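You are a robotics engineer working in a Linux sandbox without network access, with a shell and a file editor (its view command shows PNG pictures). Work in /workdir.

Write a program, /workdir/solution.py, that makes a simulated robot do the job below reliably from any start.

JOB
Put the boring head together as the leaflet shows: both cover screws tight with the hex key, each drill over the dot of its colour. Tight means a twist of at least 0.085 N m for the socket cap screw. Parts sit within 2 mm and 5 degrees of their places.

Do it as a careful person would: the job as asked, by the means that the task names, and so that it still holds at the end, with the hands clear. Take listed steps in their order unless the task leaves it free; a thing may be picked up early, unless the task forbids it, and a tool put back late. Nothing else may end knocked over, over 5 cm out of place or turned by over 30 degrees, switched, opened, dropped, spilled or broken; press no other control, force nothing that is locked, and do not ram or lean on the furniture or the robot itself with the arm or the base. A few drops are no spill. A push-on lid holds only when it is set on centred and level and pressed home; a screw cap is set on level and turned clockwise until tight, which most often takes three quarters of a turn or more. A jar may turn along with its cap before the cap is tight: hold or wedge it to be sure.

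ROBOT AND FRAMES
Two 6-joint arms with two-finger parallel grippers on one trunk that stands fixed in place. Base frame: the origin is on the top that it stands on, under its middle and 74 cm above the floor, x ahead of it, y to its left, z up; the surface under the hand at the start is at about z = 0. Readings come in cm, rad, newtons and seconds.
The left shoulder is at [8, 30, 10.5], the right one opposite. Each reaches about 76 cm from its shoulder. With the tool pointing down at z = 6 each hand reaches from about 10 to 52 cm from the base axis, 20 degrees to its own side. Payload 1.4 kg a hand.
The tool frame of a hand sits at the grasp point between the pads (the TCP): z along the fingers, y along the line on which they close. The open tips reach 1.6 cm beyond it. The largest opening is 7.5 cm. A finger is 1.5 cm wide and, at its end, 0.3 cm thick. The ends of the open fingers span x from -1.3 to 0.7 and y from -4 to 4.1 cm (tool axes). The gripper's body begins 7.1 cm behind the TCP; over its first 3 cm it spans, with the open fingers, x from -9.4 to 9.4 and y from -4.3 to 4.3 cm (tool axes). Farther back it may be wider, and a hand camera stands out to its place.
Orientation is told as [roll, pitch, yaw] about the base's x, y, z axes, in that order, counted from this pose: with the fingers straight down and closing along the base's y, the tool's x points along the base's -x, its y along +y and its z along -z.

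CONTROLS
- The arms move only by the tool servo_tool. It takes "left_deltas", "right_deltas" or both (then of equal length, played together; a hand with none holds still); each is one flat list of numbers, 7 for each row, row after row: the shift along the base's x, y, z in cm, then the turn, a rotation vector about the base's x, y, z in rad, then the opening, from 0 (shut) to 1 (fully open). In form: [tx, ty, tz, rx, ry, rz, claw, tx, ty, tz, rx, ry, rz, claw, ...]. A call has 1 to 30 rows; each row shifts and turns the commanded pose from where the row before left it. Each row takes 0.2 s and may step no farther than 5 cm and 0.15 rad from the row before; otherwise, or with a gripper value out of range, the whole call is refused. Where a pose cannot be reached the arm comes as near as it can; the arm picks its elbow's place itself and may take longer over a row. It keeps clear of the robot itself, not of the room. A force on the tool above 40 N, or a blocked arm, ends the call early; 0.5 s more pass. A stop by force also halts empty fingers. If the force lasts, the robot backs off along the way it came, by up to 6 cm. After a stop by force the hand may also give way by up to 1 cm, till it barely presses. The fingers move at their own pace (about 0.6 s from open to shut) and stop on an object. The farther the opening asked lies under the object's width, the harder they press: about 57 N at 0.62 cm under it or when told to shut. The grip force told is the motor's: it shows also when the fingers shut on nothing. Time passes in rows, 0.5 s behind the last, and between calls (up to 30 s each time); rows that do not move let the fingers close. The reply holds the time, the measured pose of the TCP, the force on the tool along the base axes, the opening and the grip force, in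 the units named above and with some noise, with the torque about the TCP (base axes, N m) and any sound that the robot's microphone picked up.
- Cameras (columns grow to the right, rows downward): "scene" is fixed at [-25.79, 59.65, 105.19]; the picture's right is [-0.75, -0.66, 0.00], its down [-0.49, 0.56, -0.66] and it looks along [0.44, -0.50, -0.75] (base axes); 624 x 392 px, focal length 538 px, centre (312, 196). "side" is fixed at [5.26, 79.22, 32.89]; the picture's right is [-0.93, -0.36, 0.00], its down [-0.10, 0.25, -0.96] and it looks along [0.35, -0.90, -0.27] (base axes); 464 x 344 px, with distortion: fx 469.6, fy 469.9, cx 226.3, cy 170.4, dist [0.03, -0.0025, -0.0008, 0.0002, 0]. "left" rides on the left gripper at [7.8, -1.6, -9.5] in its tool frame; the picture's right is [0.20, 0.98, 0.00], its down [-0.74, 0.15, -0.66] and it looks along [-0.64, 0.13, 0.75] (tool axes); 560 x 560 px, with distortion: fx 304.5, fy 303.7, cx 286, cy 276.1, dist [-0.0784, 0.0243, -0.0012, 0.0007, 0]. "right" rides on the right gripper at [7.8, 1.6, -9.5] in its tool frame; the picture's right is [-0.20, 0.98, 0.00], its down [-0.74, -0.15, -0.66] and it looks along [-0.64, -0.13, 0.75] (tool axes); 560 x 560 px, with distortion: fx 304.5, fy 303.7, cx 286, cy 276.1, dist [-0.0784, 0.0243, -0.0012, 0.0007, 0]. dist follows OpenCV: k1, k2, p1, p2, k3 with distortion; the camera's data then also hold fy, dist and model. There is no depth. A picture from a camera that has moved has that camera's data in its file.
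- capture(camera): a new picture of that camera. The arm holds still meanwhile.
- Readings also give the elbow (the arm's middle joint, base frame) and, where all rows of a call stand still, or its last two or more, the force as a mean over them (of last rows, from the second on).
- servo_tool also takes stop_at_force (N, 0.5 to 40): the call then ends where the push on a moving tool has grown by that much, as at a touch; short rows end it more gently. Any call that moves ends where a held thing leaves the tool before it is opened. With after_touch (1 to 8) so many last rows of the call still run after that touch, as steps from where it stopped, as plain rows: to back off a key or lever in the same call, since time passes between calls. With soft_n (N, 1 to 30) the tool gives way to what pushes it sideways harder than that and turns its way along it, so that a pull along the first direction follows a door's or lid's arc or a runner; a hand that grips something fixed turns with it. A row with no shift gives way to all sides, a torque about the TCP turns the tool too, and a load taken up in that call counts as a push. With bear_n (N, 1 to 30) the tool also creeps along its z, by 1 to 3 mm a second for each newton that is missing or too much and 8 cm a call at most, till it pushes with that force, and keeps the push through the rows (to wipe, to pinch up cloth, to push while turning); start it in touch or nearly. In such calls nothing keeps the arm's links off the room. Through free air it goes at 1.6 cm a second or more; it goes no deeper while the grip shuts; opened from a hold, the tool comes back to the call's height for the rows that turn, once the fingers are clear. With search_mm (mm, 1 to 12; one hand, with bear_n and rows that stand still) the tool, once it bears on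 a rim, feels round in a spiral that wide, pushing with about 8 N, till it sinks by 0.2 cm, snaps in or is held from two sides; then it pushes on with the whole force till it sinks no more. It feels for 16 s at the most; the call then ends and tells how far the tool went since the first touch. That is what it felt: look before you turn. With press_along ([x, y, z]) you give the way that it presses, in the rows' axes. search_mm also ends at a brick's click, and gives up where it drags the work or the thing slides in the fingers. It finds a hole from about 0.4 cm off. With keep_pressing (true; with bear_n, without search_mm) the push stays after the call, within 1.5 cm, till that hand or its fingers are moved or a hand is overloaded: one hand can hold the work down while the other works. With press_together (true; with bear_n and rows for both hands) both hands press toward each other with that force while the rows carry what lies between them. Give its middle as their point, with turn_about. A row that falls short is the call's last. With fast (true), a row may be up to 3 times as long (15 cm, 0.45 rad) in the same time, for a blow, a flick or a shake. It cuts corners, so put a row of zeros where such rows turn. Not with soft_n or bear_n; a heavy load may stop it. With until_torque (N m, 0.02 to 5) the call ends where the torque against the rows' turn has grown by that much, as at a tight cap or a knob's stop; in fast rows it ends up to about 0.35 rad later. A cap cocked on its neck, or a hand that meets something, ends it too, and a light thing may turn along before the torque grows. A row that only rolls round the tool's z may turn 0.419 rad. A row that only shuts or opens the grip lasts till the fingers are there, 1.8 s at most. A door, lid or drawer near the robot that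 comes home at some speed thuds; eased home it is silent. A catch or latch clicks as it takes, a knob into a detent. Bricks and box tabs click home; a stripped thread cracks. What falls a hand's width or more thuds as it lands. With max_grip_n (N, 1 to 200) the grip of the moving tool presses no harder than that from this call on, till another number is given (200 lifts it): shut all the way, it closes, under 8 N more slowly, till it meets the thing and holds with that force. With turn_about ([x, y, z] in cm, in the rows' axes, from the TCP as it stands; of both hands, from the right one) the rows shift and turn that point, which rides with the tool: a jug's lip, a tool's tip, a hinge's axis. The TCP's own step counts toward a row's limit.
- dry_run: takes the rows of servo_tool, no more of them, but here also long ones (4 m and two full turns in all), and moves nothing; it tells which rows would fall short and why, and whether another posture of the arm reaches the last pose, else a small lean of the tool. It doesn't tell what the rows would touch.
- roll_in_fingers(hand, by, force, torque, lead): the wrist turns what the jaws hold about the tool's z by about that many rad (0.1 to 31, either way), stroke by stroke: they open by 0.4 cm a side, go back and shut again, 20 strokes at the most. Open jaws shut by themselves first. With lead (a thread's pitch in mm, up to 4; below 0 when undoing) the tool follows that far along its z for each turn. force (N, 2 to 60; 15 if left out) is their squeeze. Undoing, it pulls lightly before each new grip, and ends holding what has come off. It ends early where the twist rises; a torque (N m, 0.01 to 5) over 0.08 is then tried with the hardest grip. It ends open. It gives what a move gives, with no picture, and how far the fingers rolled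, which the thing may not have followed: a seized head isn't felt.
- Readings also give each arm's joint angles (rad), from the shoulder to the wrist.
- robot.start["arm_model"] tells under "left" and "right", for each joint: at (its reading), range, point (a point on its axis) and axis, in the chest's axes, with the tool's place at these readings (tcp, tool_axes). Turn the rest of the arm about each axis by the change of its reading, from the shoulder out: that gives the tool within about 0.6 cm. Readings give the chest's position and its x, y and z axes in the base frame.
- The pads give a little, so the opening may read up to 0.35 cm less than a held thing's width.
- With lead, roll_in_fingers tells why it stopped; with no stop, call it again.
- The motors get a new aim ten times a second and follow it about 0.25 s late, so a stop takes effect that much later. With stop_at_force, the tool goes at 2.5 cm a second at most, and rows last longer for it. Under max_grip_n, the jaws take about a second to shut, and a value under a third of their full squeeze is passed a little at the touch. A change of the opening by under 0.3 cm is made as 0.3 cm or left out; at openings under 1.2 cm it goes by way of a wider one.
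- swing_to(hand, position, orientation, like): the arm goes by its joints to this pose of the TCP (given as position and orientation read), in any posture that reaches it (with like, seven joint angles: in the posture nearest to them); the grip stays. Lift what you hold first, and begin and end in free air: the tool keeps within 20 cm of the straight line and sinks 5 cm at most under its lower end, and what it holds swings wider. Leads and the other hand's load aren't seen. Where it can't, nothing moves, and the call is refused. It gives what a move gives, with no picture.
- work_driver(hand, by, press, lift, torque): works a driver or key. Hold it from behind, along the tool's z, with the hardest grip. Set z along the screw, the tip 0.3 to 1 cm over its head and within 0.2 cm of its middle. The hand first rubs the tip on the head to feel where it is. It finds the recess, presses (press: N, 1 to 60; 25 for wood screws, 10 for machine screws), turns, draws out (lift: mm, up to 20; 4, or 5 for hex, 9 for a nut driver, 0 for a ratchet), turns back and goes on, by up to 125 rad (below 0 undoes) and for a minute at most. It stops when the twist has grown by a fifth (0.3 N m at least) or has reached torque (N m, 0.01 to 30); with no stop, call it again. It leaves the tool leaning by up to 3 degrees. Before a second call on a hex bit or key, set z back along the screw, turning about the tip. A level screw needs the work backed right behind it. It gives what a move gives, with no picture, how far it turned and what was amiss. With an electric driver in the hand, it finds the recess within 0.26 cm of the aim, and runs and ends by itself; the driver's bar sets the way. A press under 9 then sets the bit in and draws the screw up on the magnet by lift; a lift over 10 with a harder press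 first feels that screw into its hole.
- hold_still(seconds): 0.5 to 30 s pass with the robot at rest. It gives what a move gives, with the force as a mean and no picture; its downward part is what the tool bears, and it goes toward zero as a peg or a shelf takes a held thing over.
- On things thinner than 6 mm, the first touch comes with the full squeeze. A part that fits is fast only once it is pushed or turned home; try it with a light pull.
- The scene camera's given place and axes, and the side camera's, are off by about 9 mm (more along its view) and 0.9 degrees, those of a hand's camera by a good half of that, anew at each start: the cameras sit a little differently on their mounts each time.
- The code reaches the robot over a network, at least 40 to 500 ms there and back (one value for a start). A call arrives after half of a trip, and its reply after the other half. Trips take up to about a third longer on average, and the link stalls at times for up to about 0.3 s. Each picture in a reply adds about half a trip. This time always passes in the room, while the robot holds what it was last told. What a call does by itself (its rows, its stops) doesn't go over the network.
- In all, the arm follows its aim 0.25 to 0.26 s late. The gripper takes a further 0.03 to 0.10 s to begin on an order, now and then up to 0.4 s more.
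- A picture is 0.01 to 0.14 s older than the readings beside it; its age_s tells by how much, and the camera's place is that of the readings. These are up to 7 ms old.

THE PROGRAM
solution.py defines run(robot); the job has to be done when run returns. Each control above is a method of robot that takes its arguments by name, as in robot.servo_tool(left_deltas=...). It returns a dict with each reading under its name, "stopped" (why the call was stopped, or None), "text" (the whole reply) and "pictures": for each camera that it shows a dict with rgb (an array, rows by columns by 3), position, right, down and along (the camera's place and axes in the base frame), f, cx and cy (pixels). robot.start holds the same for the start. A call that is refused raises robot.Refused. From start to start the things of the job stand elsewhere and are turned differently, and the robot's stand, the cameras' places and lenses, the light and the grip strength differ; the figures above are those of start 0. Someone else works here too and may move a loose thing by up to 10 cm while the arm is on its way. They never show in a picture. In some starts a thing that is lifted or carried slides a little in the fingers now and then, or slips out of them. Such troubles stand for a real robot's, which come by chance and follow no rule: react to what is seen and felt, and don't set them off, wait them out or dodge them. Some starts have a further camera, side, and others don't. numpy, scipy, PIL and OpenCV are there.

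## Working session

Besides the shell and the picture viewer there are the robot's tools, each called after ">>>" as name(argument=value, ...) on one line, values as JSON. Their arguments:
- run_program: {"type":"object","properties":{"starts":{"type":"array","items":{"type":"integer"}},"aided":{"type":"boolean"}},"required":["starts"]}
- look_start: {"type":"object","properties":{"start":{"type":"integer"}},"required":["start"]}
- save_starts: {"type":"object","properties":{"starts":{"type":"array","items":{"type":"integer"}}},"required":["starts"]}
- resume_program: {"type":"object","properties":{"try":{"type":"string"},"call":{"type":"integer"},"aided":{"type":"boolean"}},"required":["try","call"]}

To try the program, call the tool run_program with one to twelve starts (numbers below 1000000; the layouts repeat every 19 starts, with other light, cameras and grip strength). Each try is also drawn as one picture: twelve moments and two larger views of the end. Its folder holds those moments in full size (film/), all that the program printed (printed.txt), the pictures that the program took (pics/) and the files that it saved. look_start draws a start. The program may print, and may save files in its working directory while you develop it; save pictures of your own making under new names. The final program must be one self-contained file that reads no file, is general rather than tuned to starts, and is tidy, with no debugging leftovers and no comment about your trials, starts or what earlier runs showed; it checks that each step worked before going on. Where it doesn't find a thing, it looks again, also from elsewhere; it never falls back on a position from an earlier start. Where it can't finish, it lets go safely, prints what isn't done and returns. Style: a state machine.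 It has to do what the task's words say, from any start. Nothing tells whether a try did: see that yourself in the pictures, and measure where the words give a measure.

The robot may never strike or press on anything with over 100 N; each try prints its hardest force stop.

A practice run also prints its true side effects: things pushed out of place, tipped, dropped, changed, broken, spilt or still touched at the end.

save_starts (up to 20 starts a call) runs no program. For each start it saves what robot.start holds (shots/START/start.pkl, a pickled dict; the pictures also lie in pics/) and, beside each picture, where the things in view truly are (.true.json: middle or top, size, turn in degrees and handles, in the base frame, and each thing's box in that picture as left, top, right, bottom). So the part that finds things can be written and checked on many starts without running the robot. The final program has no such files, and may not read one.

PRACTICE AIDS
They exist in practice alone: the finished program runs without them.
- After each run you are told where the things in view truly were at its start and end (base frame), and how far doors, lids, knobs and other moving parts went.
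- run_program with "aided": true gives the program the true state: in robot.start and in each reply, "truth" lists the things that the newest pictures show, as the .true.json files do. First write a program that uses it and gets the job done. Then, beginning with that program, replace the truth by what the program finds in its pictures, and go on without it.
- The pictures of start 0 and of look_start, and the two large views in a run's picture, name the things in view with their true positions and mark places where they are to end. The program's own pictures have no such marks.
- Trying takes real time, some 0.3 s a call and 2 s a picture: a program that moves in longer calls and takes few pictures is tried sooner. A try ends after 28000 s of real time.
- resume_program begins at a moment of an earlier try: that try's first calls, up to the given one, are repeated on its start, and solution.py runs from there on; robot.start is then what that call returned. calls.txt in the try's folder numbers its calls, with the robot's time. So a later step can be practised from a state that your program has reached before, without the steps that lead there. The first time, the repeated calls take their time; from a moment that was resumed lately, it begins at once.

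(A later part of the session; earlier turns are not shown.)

>>> run_program(starts=[0])

```text
start 0: the program ran to its end; ended at 30 s after 31 calls; force stops 0; side effects: none; picture: runs/004_start0/film.png
truly, at the start (base frame, cm): geared spindle middle [51.9, 11.1, 3.5], turned -155.0 degrees; red dowel drill middle [39.5, -28.0, 4.1], turned -90.0 degrees; geared spindle middle [46.7, 23.7, 3.5], turned -168.0 degrees; black dowel drill middle [39.5, -32.4, 4.1], turned -90.0 degrees; geared spindle middle [47.9, 18.1, 3.5], turned -51.0 degrees; red dowel drill middle [34.5, -36.8, 4.1], turned -90.0 degrees; geared spindle middle [23.7, 18.8, 3.5], turned -110.0 degrees; black dowel drill middle [34.5, -28.0, 4.1], turned -90.0 degrees; geared spindle middle [30.9, 34.1, 2.6], turned 104.0 degrees; red dowel drill middle [39.5, -36.8, 4.1], turned -90.0 degrees; geared spindle middle [28.8, 4.0, 3.5], turned -7.0 degrees; black dowel drill middle [34.5, -32.4, 4.1], turned -90.0 degrees; gear cover plate middle [48.3, -5.0, 2.2], turned -89.0 degrees; brass index pin middle [51.3, -33.5, 3.4], turned 82.0 degrees; socket cap screw middle [21.0, 2.7, 0.9], turned -176.0 degrees; yellow t-handle hex key middle [48.0, -32.0, 5.6], turned -90.0 degrees
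truly, at the end (base frame, cm): geared spindle middle [51.9, 11.1, 3.5], turned -155.0 degrees; red dowel drill middle [39.5, -28.0, 4.1], turned -90.0 degrees; geared spindle middle [46.7, 23.7, 3.5], turned -168.0 degrees; black dowel drill middle [39.5, -32.4, 4.1], turned -90.0 degrees; geared spindle middle [47.9, 18.1, 3.5], turned -51.0 degrees; red dowel drill middle [34.5, -36.8, 4.1], turned -90.0 degrees; geared spindle middle [23.7, 18.8, 3.5], turned -110.0 degrees; black dowel drill middle [34.5, -28.0, 4.1], turned -90.0 degrees; geared spindle middle [30.9, 34.1, 2.6], turned 104.0 degrees; red dowel drill middle [39.5, -36.8, 4.1], turned -90.0 degrees; geared spindle middle [28.8, 4.0, 3.5], turned -7.0 degrees; black dowel drill middle [34.5, -32.4, 4.1], turned -90.0 degrees; gear cover plate middle [48.3, -5.0, 2.2], turned -89.0 degrees; brass index pin middle [51.3, -33.5, 3.4], turned 82.0 degrees; socket cap screw middle [21.0, 2.7, 0.9], turned -176.0 degrees; yellow t-handle hex key middle [48.0, -32.0, 5.6], turned -90.0 degrees
7, 7.84, 14.85] [-0.012, -0.009, 0.007] [-4.3, 2.2, -2.3] [-0.02, 0.05, -0.03] 7.5 None [] 15.4
x+.05 11.6 [34.42, 7.91, 14.78] [-0.012, -0.009, 0.009] [4.3, -2.8, 2.4] [0.0, 0.07, 0.04] 7.5 None [] 16.5
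x+.05 12.5 [34.46, 7.93, 14.74] [-0.012, -0.007, 0.009] [-4.0, 1.5, -2.9] [0.0, 0.05, 0.01] 7.5 None [] 17.4
x-.1 13.5 [34.42, 7.85, 14.73] [-0.012, -0.007, 0.007] [2.5, -1.8, 2.5] [-0.02, 0.09, -0.02] 7.5 None [] 19.4
x-.1 14.4 [34.33, 7.82, 14.66] [-0.01, -0.005, 0.005] [6.1, -3.0, 2.0] [-0.03, 0.05, -0.04] 7.5 None [] 20.2
x-.1 15.3 [34.33, 7.84, 14.69] [-0.01, -0.005, 0.007] [4.7, -3.3, 1.8] [-0.03, 0.04, -0.02] 7.5 None [] 21.1
x-.1 16.3 [34.04, 7.96, 14.66] [-0.011, -0.005, 0.005] [-3.2, 3.0, -3.5] [-0.04, 0.01, 0.0] 7.5 None [] 22.1
x-.1 17.3 [33.99, 7.94, 14.64] [-0.011, -0.005, 0.004] [5.6, -2.6, 2.9] [0.0, 0.06, -0.04] 7.5 None [] 23.2
x-.1 18.2 [33.85, 7.97, 14.61] [-0.011, -0.005, 0.004] [6.5, -3.0, 3.2] [0.01, 0.05, -0.04] 7.5 None [] 24.2
x-.1 19.1 [33.76, 7.94, 14.51] [-0.009, -0.005, 0.004] [6.3, -3.5, 3.4] [-0.02, 0.07, -0.03] 7.5 None [] 26.2
x-.1 20.1 [33.63, 7.92, 14.53] [-0.009, -0.005, 0.004] [5.3, -3.3, 2.8] [0.02, 0.06, -0.03] 7.5 None [] 27.1
y+.1 21.0 [33.59, 8.0, 14.57] [-0.009, -0.005, 0.004] [4.9, -4.3, 2.1] [0.01, 0.07, -0.04] 7.5 None [] 28.1
y+.1 21.9 [33.59, 8.07, 14.52] [-0.009, -0.005, 0.005] [4.5, -3.9, 2.6] [-0.04, 0.1, -0.02] 7.5 None [] 29.0
y+.1 22.8 [33.58, 8.16, 14.55] [-0.01, -0.007, 0.007] [6.4, -5.4, 3.8] [0.0, 0.06, 0.01] 7.5 None [] 29.9
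y+.1 23.8 [33.57, 8.31, 14.57] [-0.01, -0.007, 0.009] [4.9, -3.9, 2.7] [0.01, 0.07, 0.01] 7.5 None [] 30.8
y+.1 24.7 [33.65, 8.45, 14.54] [-0.01, -0.005, 0.013] [-0.3, -1.1, -0.6] [-0.08, -0.01, 0.05] 7.5 None [] 32.7
y+.1 25.7 [33.64, 8.43, 14.54] [-0.01, -0.007, 0.013] [3.0, -1.8, 0.4] [-0.02, 0.02, 0.01] 7.5 None [] 33.7
left hand would fall short: row 1, 2, 3, 4 (row 1: joint 4 at its end (1 is at the shoulder); short by 4.1 cm and 0.0 rad; no clear posture reaches the last pose from here)
dict_keys(['stopped', 'text', 'left hand would fall short', 'pictures'])
tilt 27.6 [38.41, 8.6, 16.95] [-0.019, -0.501, 0.016] [5.5, -4.9, 2.6] [-0.04, 0.01, 0.04] 7.5 None [] 35.6
cap dict_keys(['stopped', 'text', 'taken', 'pictures']) taken 38.8
cap dict_keys(['stopped', 'text', 'taken', 'pictures']) taken 40.8
shut 29.6 [38.45, 8.54, 17.03] [-0.014, -0.506, 0.009] [0.3, 2.0, -1.2] [-0.02, 0.04, -0.01] 0.0 None [] 42.0
cap dict_keys(['stopped', 'text', 'taken', 'pictures']) taken 44.8
```

```bash
cd /workdir; head -32 runs/004_start0/printed.txt | cut -c1-260; ls runs/004_start0/pics; python3 -c "
import cv2,numpy as np,glob
f=sorted(glob.glob('runs/004_start0/pics/*_left.png'))[1:]
cv2.imwrite('v/a.png',np.hstack([cv2.imread(x) for x in f]))
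"
```

```text
up2 1.1 [39.92, 29.83, 14.93] [-0.007, -0.009, 0.007] [-5.1, -0.3, -3.2] [0.02, -0.03, 0.01] 7.5 None [] 1.4
side 3.0 [34.36, 7.71, 15.15] [-0.014, -0.007, 0.0] [-5.0, 3.6, -2.7] [-0.09, 0.01, -0.03] 7.5 None [] 3.6
time_s: 3.0
left_position: [34.36, 7.71, 15.15]
left_orientation: [-0.014, -0.007, 0.0]
left_wrist_force: [-5.0, 3.6, -2.7]
left_torque: [-0.09, 0.01, -0.03]
left_gripper_width: 7.5
left_grip_force: 0.0
left_joint angles: [0.593, 0.501, 0.0, 1.089, 1.539, 1.562, 0.593]
left_elbow: [18.19, 21.8, 33.71]
left hand out of reach, approached as far as the arm can: row 6 (row 6: joint 4 at its end (1 is at the shoulder); short by 2.2 cm and 0.0 rad)
right_position: [39.86, -29.72, 13.13]
right_orientation: [0.007, -0.004, -0.002]
right_wrist_force: [-0.6, -0.1, -0.7]
right_torque: [0.0, -0.01, 0.03]
right_gripper_width: 7.5
right_grip_force: 0.2
right_joint angles: [0.005, 0.435, 0.0, 1.271, 1.435, 1.564, 0.007]
right_elbow: [19.1, -29.9, 34.5]
left joints allow a turn about the tool's z of: [0.175, -1.396]
chest position: [-0.0, -0.01, 10.51]
chest axes: [[1.0, 0.0, 0.0], [0.0, 1.0, 0.0], [0.0, 0.0, 1.0]]
hold 4.7 [34.25, 7.76, 14.96] [-0.01, -0.005, 0.003] [1.1, 0.5, -1.8] [-0.05, 0.0, -0.02] 7.5 None [] 5.4
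cap dict_keys(['stopped', 'text', 'taken', 'pictures']) taken 8.4
{'position': array([26.47,  6.15, 24.49]), 'right': array([-0.2051,  0.9787, -0.0115]), 'down': array([0.7345, 0.1617, 0.6591]), 'along': array([ 0.6469,  0.1268, -0.752 ]), 'f': 304.5, 'cx': 286.0, 'cy': 276.1, 'fy': 303.7, 'dist': array([-0.0784,  0.0243, -0
hold 6.7 [34.26, 7.76, 14.97] [-0.011, -0.007, 0.003] [0.8, -0.5, -1.5] [-0.07, 0.03, 0.0] 7.5 None [] 9.9
x+.05 7.7 [34.25, 7.79, 14.91] [-0.01, -0.006, 0.003] [3.9, -2.8, 2.0] [-0.02, 0.08, -0.03] 7.5 None [] 11.7
x+.05 8.8 [34.22, 7.8, 14.85] [-0.01, -0.006, 0.005] [5.4, -2.7, 2.8] [-0.04, 0.06, -0.06] 7.5 None [] 12.9
x+.05 9.7 [34.32, 7.8, 14.89] [-0.012, -0.007, 0.005] [-5.0, 2.4, -3.3] [-0.05, 0.03, -0.01] 7.5 None [] 14.2
x+.05 10.7 [34.37, 7.84, 14.85] [-0.012, -0.009, 0.007] [-4.3, 2.2, -2.3] [-0.02, 0.05, -0.03] 7.5 None [] 15.4
x+.05 11.6 [34.42, 7.91, 14.78] [-0.012, -0.009, 0.009] [4.3, -2.8, 2.4] [0.0, 0.07, 0.04] 7.5 None [] 16.5
000_left.json
000_left.png
000_right.json
000_right.png
000_scene.json
000_scene.png
000_side.json
000_side.png
004_left.json
004_left.png
032_left.json
032_left.png
033_scene.json
033_scene.png
035_left.json
035_left.png
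```

View /workdir/v/a.png

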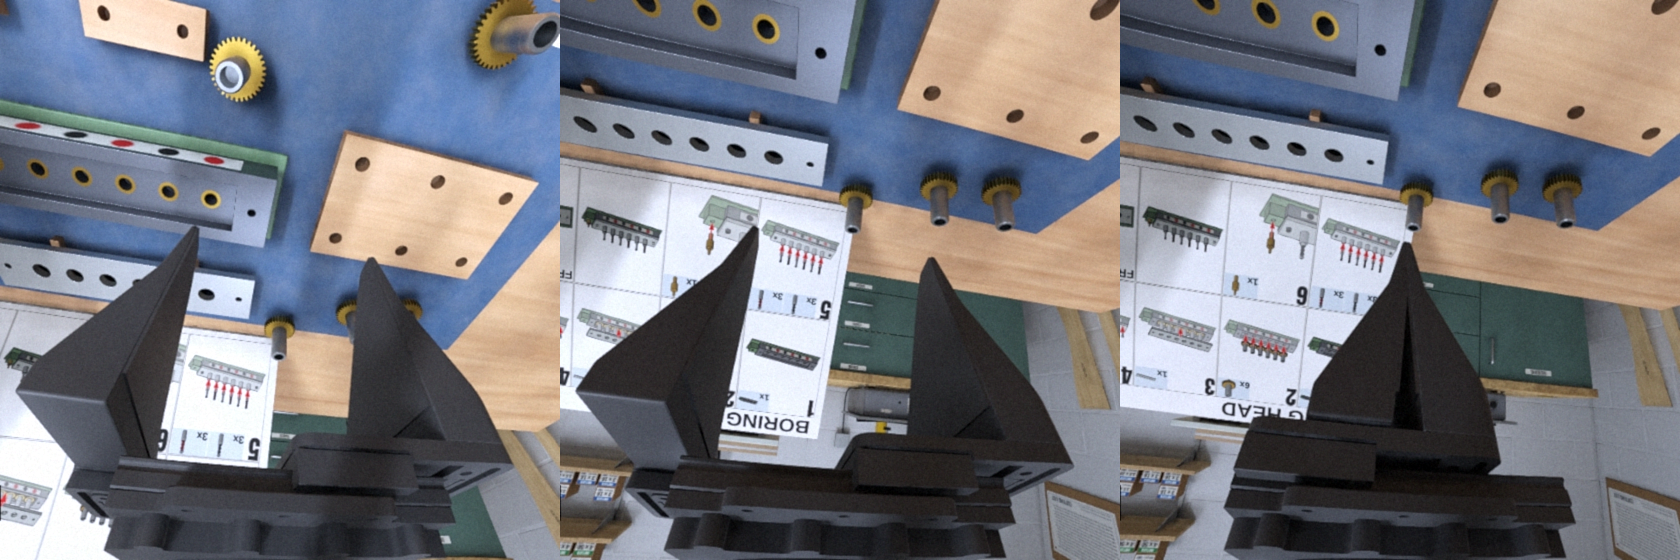

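```bash
mkdir -p /workdir/dev && cd /workdir/dev && cat > kin.py <<'EOF'
import numpy as np, cv2, math
DOWN = np.diag([-1.0, 1.0, -1.0])
SHOULDER = {"left": np.array([6.0, 30.0, 10.51]), "right": np.array([6.0, -30.0, 10.51])}
UPPER, FORE, FORE_BEND, WRIST = 26.4, 25.23, 0.240, 7.4
WRIST_IN_TOOL = np.array([-4.4, 0.0, -16.62])
LOW = np.array([-2.5, -1.536, 0.035, -1.536, -1.536, -2.059])
HIGH = np.array([2.5, 2.059, 3.054, 1.536, 1.536, 2.059])
def rx(a):
    c, s = math.cos(a), math.sin(a); return np.array([[1, 0, 0], [0, c, -s], [0, s, c]])
def ry(a):
    c, s = math.cos(a), math.sin(a); return np.array([[c, 0, s], [0, 1, 0], [-s, 0, c]])
def rz(a):
    c, s = math.cos(a), math.sin(a); return np.array([[c, -s, 0], [s, c, 0], [0, 0, 1]])
def rot(v): return cv2.Rodrigues(np.asarray(v, float))[0]
def rotvec(R):
    from scipy.spatial.transform import Rotation
    return Rotation.from_matrix(R).as_rotvec()
def pose(R, p):
    T = np.eye(4); T[:3, :3] = R; T[:3, 3] = p; return T
def inv(T): return pose(T[:3, :3].T, -T[:3, :3].T @ T[:3, 3])
def fk(hand, q):
    a2, a3, th = q[1], q[1] + q[2] - FORE_BEND, q[1] + q[2] + q[3] - math.pi
    r = 2 + UPPER * math.sin(a2) + FORE * math.sin(a3) - WRIST * math.sin(th)
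    z = UPPER * math.cos(a2) + FORE * math.cos(a3) - WRIST * math.cos(th)
    R = rz(q[0]) @ ry(th) @ rx(q[4]) @ rz(q[5]) @ DOWN
    return pose(R, SHOULDER[hand] + [r * math.cos(q[0]), r * math.sin(q[0]), z] - R @ WRIST_IN_TOOL)
def ik(hand, T):
    w = T[:3, 3] + T[:3, :3] @ WRIST_IN_TOOL - SHOULDER[hand]
    az = math.atan2(w[1], w[0])
    M = rz(-az) @ T[:3, :3] @ DOWN
    th, be, ga = math.atan2(M[0, 2], M[2, 2]), -math.asin(max(-1, min(1, M[1, 2]))), math.atan2(M[1, 0], M[1, 1])
    r, z = math.hypot(w[0], w[1]) - 2 + WRIST * math.sin(th), w[2] + WRIST * math.cos(th)
    c = (r * r + z * z - UPPER ** 2 - FORE ** 2) / (2 * UPPER * FORE)
    if abs(c) > 1: return None
    e = math.acos(c)
    q2 = math.atan2(r, z) - math.atan2(FORE * math.sin(e), UPPER + FORE * c)
    q3 = e + FORE_BEND
    return np.array([az, q2, q3, th + math.pi - q2 - q3, be, ga])
def margin(q): return -1 if q is None else min((q - LOW).min(), (HIGH - q).min(), q[2] - FORE_BEND - 0.1)
def read_pose(r, h):
    a = r[h + "_orientation"]
    return pose(rz(a[2]) @ ry(a[1]) @ rx(a[0]) @ DOWN, r[h + "_position"])
def read_q(r, h):
    j = r[h + "_joint angles"]; s = 1 if h == "left" else -1
    return np.array([-s * j[0], j[1], j[3], j[4], s * (j[5] - math.pi / 2), s * j[6]])
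def tool(p, yaw=0, tilt=0, side=0):
    "tilt>0: fingers point away from the camera side"
    return pose(rz(yaw) @ ry(-tilt) @ rx(side) @ DOWN, p)
class Arm:
    def __init__(s, robot, h, log):
        s.robot, s.h, s.log = robot, h, log; s.r = robot.start; s.claw = 1.0; s.cmd = s.T
    @property
    def T(s): return read_pose(s.r, s.h)
    def rows(s, Ts):
        out = []; c = s.cmd
        for T in Ts:
            out += list(T[:3, 3] - c[:3, 3]) + list(rotvec(T[:3, :3] @ c[:3, :3].T)) + [s.claw]; c = T
        s.cmd = c
        return [float(x) for x in out]
    def send(s, Ts, **kw):
        for i in range(0, len(Ts), 30):
            s.r = s.robot.servo_tool(**{s.h + "_deltas": s.rows(Ts[i:i + 30])}, **kw)
            s.log.append(dict(kind='move', h=s.h, cmd=s.cmd, r={k: v for k, v in s.r.items() if k != 'pictures'}))
            ex = [l for l in s.r['text'].split('\n') if 'reach' in l or 'short' in l]
            if ex or s.r['stopped']: print('  !!', s.r['stopped'], ex)
    def joint(s, T, step=3.5):
        q0, q1 = ik(s.h, s.cmd), ik(s.h, T)
        assert margin(q1) > 0, (q1,)
        for n in range(1, 200):
            Ts = [fk(s.h, q0 + (q1 - q0) * k / n) for k in range(n + 1)]
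            if all(np.linalg.norm(a[:3, 3] - b[:3, 3]) < step and np.linalg.norm(rotvec(a[:3, :3] @ b[:3, :3].T)) < 0.14 for a, b in zip(Ts, Ts[1:])): break
        s.send(Ts[1:])
    def line(s, T, step=3.0, **kw):
        d, w = T[:3, 3] - s.cmd[:3, 3], rotvec(T[:3, :3] @ s.cmd[:3, :3].T)
        n = max(1, math.ceil(np.linalg.norm(d) / step), math.ceil(np.linalg.norm(w) / 0.14))
        s.send([pose(rot(w * k / n) @ s.cmd[:3, :3], s.cmd[:3, 3] + d * k / n) for k in range(1, n + 1)], **kw)
    def err(s):
        return np.r_[s.T[:3, 3] - s.cmd[:3, 3], np.degrees(rotvec(s.T[:3, :3] @ s.cmd[:3, :3].T))].round(2)
EOF
python3 - <<'EOF'
import pickle
from kin import *
np.set_printoptions(precision=3,suppress=True,linewidth=150)
for i in (0,1,2):
  s=pickle.load(open(f'../shots/{i}/start.pkl','rb'))
  for h in ('left','right'):
    m=s['arm_model'][h]
    q=read_q({h+'_joint angles':m['at']},h)
    print(fk(h,q)[:3,3]-np.array(m['tcp'])-[0,0,10.51], fk(h,q)[:3,3]-read_pose(s,h)[:3,3], ik(h,read_pose(s,h))-q)
r={'left_position': [34.36, 7.71, 15.15],'left_orientation': [-0.014, -0.007, 0.0],'left_joint angles': [0.593, 0.501, 0.0, 1.089, 1.539, 1.562, 0.593]}
print(fk('left',read_q(r,'left')), ik('left',read_pose(r,'left')))
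# reach tables
for roll in (0,1.0,1.57,1.95):
  for tilt in (0,0.2,0.4,0.6,0.8):
    row=[]
    for z in (2,5,8,11,14,17):
        ok=[r for r in np.arange(5,75,0.5) if margin(ik('left',tool([6+r,30,z],roll,tilt)))>0.03]
        row.append((ok[0],ok[-1]) if ok else None)
    print(roll,tilt,[tuple(map(float,x)) if x else None for x in row])
EOF
```

```text
[ 0.004  0.002 -0.002] [-0.006 -0.018  0.018] [ 0.001  0.001 -0.001  0.    -0.001 -0.002]
[0.004 0.002 0.006] [ 0.004  0.012 -0.004] [-0.001 -0.001  0.001 -0.001  0.001  0.001]
[ 0.005 -0.001 -0.001] [-0.005 -0.001  0.019] [-0.     0.001 -0.001  0.001  0.     0.   ]
[ 0.008 -0.001  0.001] [ 0.008 -0.001  0.021] [ 0.    -0.     0.001 -0.001 -0.     0.001]
[ 0.008 -0.     0.004] [ 0.018 -0.01   0.004] [ 0.    -0.001  0.001 -0.     0.     0.   ]
[ 0.009 -0.002  0.003] [-0.001  0.008  0.013] [ 0.     0.001 -0.001  0.001 -0.001 -0.   ]
[[-1.     0.     0.006 34.357]
 [ 0.     1.    -0.014  7.748]
 [-0.006 -0.014 -1.    15.149]
 [ 0.     0.     0.     1.   ]] [-0.594  0.501  1.089  1.538 -0.008  0.594]
0 0 [(5.0, 46.0), (5.0, 44.5), (5.0, 42.5), (5.5, 39.5), (10.0, 35.0), (19.0, 26.0)]
0 0.2 [(5.0, 51.0), (5.0, 50.0), (5.0, 49.0), (5.0, 47.0), (7.5, 44.5), (11.0, 41.0)]
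0 0.4 [(5.0, 56.0), (5.0, 55.0), (5.0, 54.0), (5.0, 52.5), (6.0, 50.5), (8.0, 48.5)]
0 0.6 [(8.0, 61.5), (6.0, 60.5), (6.0, 59.0), (6.0, 58.0), (6.0, 56.5), (6.5, 54.5)]
0 0.8 [(13.5, 66.0), (12.0, 65.5), (10.0, 64.5), (9.0, 63.0), (9.0, 62.0), (9.0, 60.0)]
1.0 0 [(5.0, 48.0), (5.0, 46.5), (5.0, 44.0), (7.0, 41.0), (11.5, 37.0), (20.5, 28.0)]
1.0 0.2 [(5.0, 51.0), (5.0, 50.0), (5.0, 48.0), (7.0, 45.5), (10.0, 42.5), (15.0, 37.5)]
1.0 0.4 [(5.0, 53.5), (5.5, 52.5), (7.0, 51.5), (8.5, 49.5), (11.0, 47.0), (14.5, 43.5)]
1.0 0.6 [(7.0, 56.0), (8.0, 55.0), (9.5, 54.0), (11.0, 52.5), (13.0, 51.0), (15.5, 48.5)]
1.0 0.8 [(11.0, 59.0), (11.0, 58.0), (12.0, 57.0), (13.5, 55.5), (15.5, 54.0), (17.5, 52.0)]
1.57 0 [(5.0, 50.5), (5.0, 48.5), (5.5, 46.5), (9.0, 43.5), (13.5, 39.0), (23.0, 30.0)]
1.57 0.2 [(5.0, 50.5), (5.0, 48.5), (7.0, 46.5), (10.0, 43.0), (14.5, 38.5), None]
1.57 0.4 [(5.5, 50.0), (6.5, 48.0), (9.5, 45.5), (12.5, 42.5), (18.0, 37.0), None]
1.57 0.6 [(14.5, 49.0), (14.5, 47.0), (14.5, 44.5), (16.5, 40.5), (25.5, 32.0), None]
1.57 0.8 [(26.0, 47.5), (26.0, 45.0), (26.0, 41.5), (26.0, 34.5), None, None]
1.95 0 [(5.0, 52.0), (5.0, 50.5), (7.0, 48.0), (10.5, 45.0), (15.5, 41.0), (24.5, 32.0)]
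1.95 0.2 [(5.0, 49.5), (6.0, 47.5), (9.0, 44.5), (13.0, 40.5), (19.5, 34.0), None]
1.95 0.4 [None, None, None, None, None, None]
1.95 0.6 [None, None, None, None, None, None]
1.95 0.8 [None, None, None, None, None, None]
```

```bash
cd /workdir; cat > solution.py <<'EOF'
import sys, time, pickle
sys.path.insert(0,'/workdir/dev')
from kin import *
def run(robot):
    log=[]; t0=time.time()
    L,Rr=Arm(robot,'left',log),Arm(robot,'right',log)
    L.cmd=tool([40,30,13.3]); Rr.cmd=tool([40,-30,13.3])
    def look(a,T,cam=None):
        if margin(ik(a.h,T))<0.01: print('skip',T[:3,3]); return
        a.joint(T); r=robot.hold_still(seconds=0.5); a.r=r
        c=robot.capture(camera=cam or a.h)
        log.append(dict(kind='pic',h=a.h,cam=cam or a.h,cmd=a.cmd,r={k:v for k,v in r.items() if k!='pictures'},pic=c['pictures'][cam or a.h],truth=c.get('truth')))
        print(a.h,T[:3,3],a.err(),r[a.h+'_wrist_force'],round(time.time()-t0))
    look(L,tool([33,14,12.5],0))
    look(L,tool([33,9,10],0.3))
    look(L,tool([33,5,8],-0.6))
    look(L,tool([33,3,10],-1.6))
    look(L,tool([32,8,12],-2.2))
    look(L,tool([42,10,11],0.2))
    look(L,tool([44,12,16],-0.2,0.6))
    look(L,tool([44,5,17],0,0.6))
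    look(L,tool([27,8,12],-0.3,0.3))
    look(L,tool([22,4,10],-0.7))
    look(L,tool([20.5,2,5],-0.7))
    look(L,tool([20.5,8,12],-0.7))
    look(L,tool([19,12,9],-0.7))
    look(L,tool([17,13,12],0.3,0.5))
    look(L,tool([28,14,15],0))
    look(Rr,tool([42,-20,14],0,0.3))
    look(Rr,tool([34,-22,12],0))
    look(Rr,tool([27,-22,11],0,0.4))
    look(Rr,tool([33,-8,9],0.3))
    look(Rr,tool([33,-3,9],1.2))
    look(Rr,tool([33,-3,11],2.2))
    look(Rr,tool([29,-5,15],1.57,0.8))
    look(L,tool([28,14,15],-1.57),'right')
    look(L,tool([28,14,15],-0.8),'right')
    L.claw=0
    look(L,tool([28,12,15],0),'right')
    look(L,tool([28,12,15],-1.57),'right')
    pickle.dump(log,open('log.pkl','wb'))
EOF
```

```text
(no output)
```

>>> run_program(starts=[3,18], aided=true)

```text
start 3: the program ran to its end; ended at 79 s after 75 calls; force stops 0; side effects: none; picture: runs/005_start3/film.png
truly, at the start (base frame, cm): geared spindle middle [40.6, 22.2, 3.5], turned -77.0 degrees; red dowel drill middle [34.5, -18.0, 4.1], turned -90.0 degrees; geared spindle middle [44.8, 36.0, 3.5], turned -28.0 degrees; black dowel drill middle [34.5, -22.4, 4.1], turned -90.0 degrees; geared spindle middle [39.9, 29.7, 3.5], turned -78.0 degrees; red dowel drill middle [29.5, -26.8, 4.1], turned -90.0 degrees; geared spindle middle [21.6, 14.2, 3.5], turned 78.0 degrees; black dowel drill middle [29.5, -18.0, 4.1], turned -90.0 degrees; geared spindle middle [18.2, 21.3, 3.5], turned 65.0 degrees; red dowel drill middle [34.5, -26.8, 4.1], turned -90.0 degrees; geared spindle middle [16.6, 32.3, 3.5], turned 171.0 degrees; black dowel drill middle [29.5, -22.4, 4.1], turned -90.0 degrees; gear cover plate middle [43.3, 5.0, 2.2], turned -89.0 degrees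; brass index pin middle [17.6, 13.8, 3.4], turned 12.0 degrees; socket cap screw middle [18.6, 1.0, 1.3], turned -141.0 degrees; socket cap screw middle [19.7, 3.8, 1.3], turned 54.0 degrees
truly, at the end (base frame, cm): geared spindle middle [40.6, 22.2, 3.5], turned -77.0 degrees; red dowel drill middle [34.5, -18.0, 4.1], turned -90.0 degrees; geared spindle middle [44.8, 36.0, 3.5], turned -28.0 degrees; black dowel drill middle [34.5, -22.4, 4.1], turned -90.0 degrees; geared spindle middle [39.9, 29.7, 3.5], turned -78.0 degrees; red dowel drill middle [29.5, -26.8, 4.1], turned -90.0 degrees; geared spindle middle [21.6, 14.2, 3.5], turned 78.0 degrees; black dowel drill middle [29.5, -18.0, 4.1], turned -90.0 degrees; geared spindle middle [18.2, 21.3, 3.5], turned 65.0 degrees; red dowel drill middle [34.5, -26.8, 4.1], turned -90.0 degrees; geared spindle middle [16.6, 32.3, 3.5], turned 171.0 degrees; black dowel drill middle [29.5, -22.4, 4.1], turned -90.0 degrees; gear cover plate middle [43.3, 5.0, 2.2], turned -89.0 degrees; brass index pin middle [17.6, 13.8, 3.4], turned 12.0 degrees; socket cap screw middle [18.6, 1.0, 1.3], turned -141.0 degrees; socket cap screw middle [19.7, 3.8, 1.3], turned 54.0 degrees
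left [33.  14.  12.5] [-0.38 -0.08 -0.51 -0.4   0.52  0.  ] [2.7, -0.7, 1.1] 7
left [33.  9. 10.] [-0.27 -0.25 -0.34 -0.45  0.1  -0.11] [-3.8, 2.9, -2.1] 13
left [33.  5.  8.] [-0.15 -0.25 -0.18 -0.43  0.08  0.57] [-4.7, 3.8, -0.5] 19
left [33.  3. 10.] [-0.34 -0.37 -0.33 -0.12 -0.11  0.57] [-3.8, 5.4, -1.3] 26
left [32.  8. 12.] [-0.4  -0.42 -0.3   0.37  0.22  0.34] [2.3, -3.6, 1.0] 32
skip [42. 10. 11.]
left [44. 12. 16.] [-0.38 -0.28 -0.46 -0.1   0.72 -0.1 ] [-1.4, 0.3, -2.0] 40
left [44.  5. 17.] [-0.29 -0.43 -0.21 -0.43 -0.11 -0.41] [0.6, -0.4, -0.2] 45
left [27.  8. 12.] [ 0.04 -0.32 -0.23 -0.1   0.03  0.54] [3.8, -1.3, 0.8] 51
left [22.  4. 10.] [-0.23 -0.29 -0.24 -0.02 -0.21  0.57] [-2.4, 3.8, -2.3] 55
left [20.5  2.   5. ] [-0.27 -0.37 -0.14  0.01 -0.16  0.  ] [0.4, 1.0, 1.1] 61
left [20.5  8.  12. ] [-0.1  -0.41 -0.4   0.01 -0.16  0.46] [1.6, -2.7, -0.2] 65
left [19. 12.  9.] [-0.23 -0.24 -0.41  0.32  0.03  0.52] [1.4, -4.0, 1.7] 70
left [17. 13. 12.] [-0.33 -0.31 -0.24 -0.4   0.11  0.04] [-0.1, -2.0, 0.3] 76
left [28. 14. 15.] [-0.27 -0.14 -0.33 -0.23 -0.34  0.51] [-2.8, 2.3, -2.2] 81
right [ 42. -20.  14.] [-0.03  0.31 -0.23  0.27  0.06  0.31] [6.4, 0.7, 2.2] 87
right [ 34. -22.  12.] [ 0.12  0.17 -0.26 -0.17 -0.4  -0.29] [4.4, 1.7, 1.0] 92
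right [ 27. -22.  11.] [-0.08  0.22 -0.27  0.16 -0.17  0.35] [3.1, 0.7, 1.7] 97
right [33. -8.  9.] [ 0.03  0.25 -0.15  0.39 -0.9  -0.4 ] [-4.1, -4.0, -1.6] 102
  !! None ['right hand out of reach, approached as far as the arm can: row 7 (row 7: the arm would meet the other arm; short by 0.8 cm and 0.122 rad)']
right [33. -3.  9.] [-0.05 -0.58 -0.17  0.72 -0.35 -8.77] [-3.5, -3.2, -2.1] 108
  !! None ['right hand out of reach, approached as far as the arm can: row 1 (row 1: the arm would meet the other arm; short by 0.3 cm and 0.122 rad)']
right [33. -3. 11.] [-6.000e-02 -6.500e-01 -2.170e+00  7.100e-01  2.200e-01 -6.554e+01] [-2.0, -2.2, -1.0] 113
right [29. -5. 15.] [ -0.07  -0.83  -2.32   0.11  46.53 -45.58] [4.2, 1.9, 1.3] 118
left [28. 14. 15.] [-0.25 -0.34 -0.35 -0.    0.06  0.63] [2.7, -1.4, 1.4] 125
left [28. 14. 15.] [-0.28 -0.27 -0.34  0.    0.16 -0.06] [-3.5, 3.1, -1.5] 131
left [28. 12. 15.] [-0.33 -0.28 -0.36 -0.11  0.11  0.  ] [-3.4, 1.4, -1.9] 137
left [28. 12. 15.] [-0.24 -0.34 -0.35 -0.    0.17  0.57] [1.4, -0.9, 0.5] 144

start 18: the program ran to its end; ended at 83 s after 75 calls; force stops 0; side effects: none; picture: runs/005_start18/film.png
truly, at the start (base frame, cm): geared spindle middle [43.1, 23.7, 3.5], turned 154.0 degrees; red dowel drill middle [34.5, -18.0, 4.1], turned -90.0 degrees; geared spindle middle [46.0, 33.0, 3.5], turned -29.0 degrees; black dowel drill middle [34.5, -22.4, 4.1], turned -90.0 degrees; geared spindle middle [40.2, 30.3, 3.5], turned 92.0 degrees; red dowel drill middle [29.5, -26.8, 4.1], turned -90.0 degrees; geared spindle middle [29.3, 44.2, 2.6], turned 18.0 degrees; geared spindle middle [20.1, 31.7, 3.5], turned -56.0 degrees; red dowel drill middle [34.5, -26.8, 4.1], turned -90.0 degrees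; geared spindle middle [16.8, 12.2, 3.5], turned -112.0 degrees; black dowel drill middle [29.5, -22.4, 4.1], turned -90.0 degrees; gear cover plate middle [43.3, 5.0, 2.2], turned -89.0 degrees; brass index pin middle [20.1, 18.7, 3.4], turned 7.0 degrees; yellow t-handle hex key middle [43.0, -22.0, 5.6], turned -90.0 degrees; boring head housing middle [32.5, 3.5, 2.5], turned -90.0 degrees; boring head kit board middle [32.5, 3.5, 2.0], turned -90.0 degrees
truly, at the end (base frame, cm): geared spindle middle [43.1, 23.7, 3.5], turned 154.0 degrees; red dowel drill middle [34.5, -18.0, 4.1], turned -90.0 degrees; geared spindle middle [46.0, 33.0, 3.5], turned -29.0 degrees; black dowel drill middle [34.5, -22.4, 4.1], turned -90.0 degrees; geared spindle middle [40.2, 30.3, 3.5], turned 92.0 degrees; red dowel drill middle [29.5, -26.8, 4.1], turned -90.0 degrees; geared spindle middle [29.3, 44.2, 2.6], turned 18.0 degrees; black dowel drill middle [29.5, -18.0, 4.1], turned -90.0 degrees; geared spindle middle [20.1, 31.7, 3.5], turned -56.0 degrees; red dowel drill middle [34.5, -26.8, 4.1], turned -90.0 degrees; geared spindle middle [16.8, 12.2, 3.5], turned -112.0 degrees; black dowel drill middle [29.5, -22.4, 4.1], turned -90.0 degrees; gear cover plate middle [43.3, 5.0, 2.2], turned -89.0 degrees; brass index pin middle [20.1, 18.7, 3.4], turned 7.0 degrees; socket cap screw middle [25.3, 11.1, 1.3], turned -171.0 degrees; socket cap screw middle [21.8, 14.1, 1.3], turned 159.0 degrees
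left [33.  14.  12.5] [-0.14 -0.32 -1.46 -0.4   0.06  0.  ] [4.8, -2.3, 1.9] 6
left [33.  9. 10.] [-0.14 -0.2  -1.26 -0.45 -0.68  0.11] [0.3, -0.3, 1.2] 12
left [33.  5.  8.] [ 0.06 -0.37 -1.43 -0.56 -0.31  0.69] [-5.0, 3.3, -1.8] 18
left [33.  3. 10.] [-0.02 -0.36 -1.4  -0.69  0.02  0.46] [-0.2, 0.9, -0.7] 26
left [32.  8. 12.] [-0.18 -0.22 -1.46 -0.08  0.77  0.46] [2.9, -3.4, -0.1] 32
skip [42. 10. 11.]
left [44. 12. 16.] [-0.14 -0.28 -1.62 -0.09  0.02 -0.41] [3.9, -2.5, 0.7] 41
left [44.  5. 17.] [-0.26 -0.38 -1.35 -0.42 -0.52 -0.18] [-1.0, 0.1, 0.4] 46
left [27.  8. 12.] [-0.25 -0.23 -1.5  -0.38 -0.3   0.6 ] [2.8, -3.3, 1.6] 52
left [22.  4. 10.] [-0.07 -0.35 -1.41 -0.53 -0.45  0.4 ] [-3.2, 3.4, -1.4] 57
left [20.5  2.   5. ] [ 0.   -0.27 -1.26 -0.42 -0.32 -0.17] [-0.2, 0.2, 1.9] 62
left [20.5  8.  12. ] [-0.04 -0.32 -1.5  -0.33 -0.4   0.4 ] [-0.3, -1.2, -1.0] 67
left [19. 12.  9.] [-0.08 -0.31 -1.44 -0.1  -0.29  0.52] [1.6, -3.3, 0.2] 71
left [17. 13. 12.] [-0.09 -0.39 -1.44 -0.35 -0.05 -0.19] [-0.5, 0.1, 1.0] 78
left [28. 14. 15.] [-0.03 -0.32 -1.58 -0.28 -0.57  0.51] [-3.0, 1.9, -1.7] 83
right [ 42. -20.  14.] [-0.2   0.19 -0.37  0.38  0.17  0.12] [2.9, 1.1, 1.6] 89
right [ 34. -22.  12.] [-0.07  0.3  -0.3  -0.12 -0.4  -0.46] [3.8, 0.9, 0.6] 93
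right [ 27. -22.  11.] [-0.17  0.22 -0.27  0.47 -0.    0.03] [3.4, 1.0, 2.2] 99
right [33. -8.  9.] [-0.11  0.14 -0.32  0.07 -0.64 -0.69] [-4.3, -2.8, -1.7] 103
  !! None ['right hand out of reach, approached as far as the arm can: row 6 (row 6: the arm would meet the other arm; short by 0.5 cm and 0.07 rad)']
right [33. -3.  9.] [ -0.16  -1.4   -0.18  -0.02   0.21 -12.61] [-0.4, -5.8, -2.7] 110
  !! None ['right hand out of reach, approached as far as the arm can: row 1 (row 1: the arm would meet the other arm; short by 0.4 cm and 0.122 rad)']
right [33. -3. 11.] [ -0.16  -1.39  -2.18  -0.13   0.18 -69.9 ] [-0.9, -5.6, -1.6] 114
right [29. -5. 15.] [ -0.17  -1.05  -2.32  -0.08  49.53 -48.18] [4.5, 1.1, 1.6] 121
left [28. 14. 15.] [-0.05 -0.4  -1.5  -0.35  0.23  0.74] [1.8, -0.9, 1.5] 128
left [28. 14. 15.] [-0.07 -0.32 -1.47 -0.57 -0.23 -0.06] [-4.4, 1.6, -1.5] 134
left [28. 12. 15.] [-0.13 -0.29 -1.38 -0.4  -0.52 -0.  ] [-0.5, 0.4, 0.7] 140
left [28. 12. 15.] [-0.13 -0.25 -1.54 -0.23  0.17  0.74] [1.0, 0.3, 0.1] 146
```

```bash
cd /workdir; ls runs
```

```text
002_start13
003_start0
004_start0
005_start18
005_start3
```

```bash
cd /workdir; cat > dev/mont.py <<'EOF'
import sys,cv2,numpy as np
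def mont(ims,cols,out,scale=1,labels=None):
    ims=[cv2.resize(i,None,fx=scale,fy=scale,interpolation=cv2.INTER_CUBIC if scale>1 else cv2.INTER_AREA) if scale!=1 else i.copy() for i in ims]
    H=max(i.shape[0] for i in ims);W=max(i.shape[1] for i in ims)
    rows=(len(ims)+cols-1)//cols
    M=np.zeros((rows*H,cols*W,3),np.uint8)
    for k,i in enumerate(ims):
        cv2.putText(i,str(labels[k] if labels else k),(4,18),0,0.55,(0,255,255),2)
        M[k//cols*H:k//cols*H+i.shape[0],k%cols*W:k%cols*W+i.shape[1]]=i
    cv2.imwrite(out,M)
EOF
python3 - <<'EOF'
import pickle,sys
sys.path.insert(0,'dev')
from mont import *
log=[e for e in pickle.load(open('runs/005_start3/log.pkl','rb')) if e['kind']=='pic']
ims=[e['pic']['rgb'][:,:,::-1] for e in log]
mont([i[:400] for i in ims[:12]],3,'v/a.png')
mont([i[:400] for i in ims[12:24]],3,'v/b.png',labels=list(range(12,24)))
EOF
```

```text
(no output)
```

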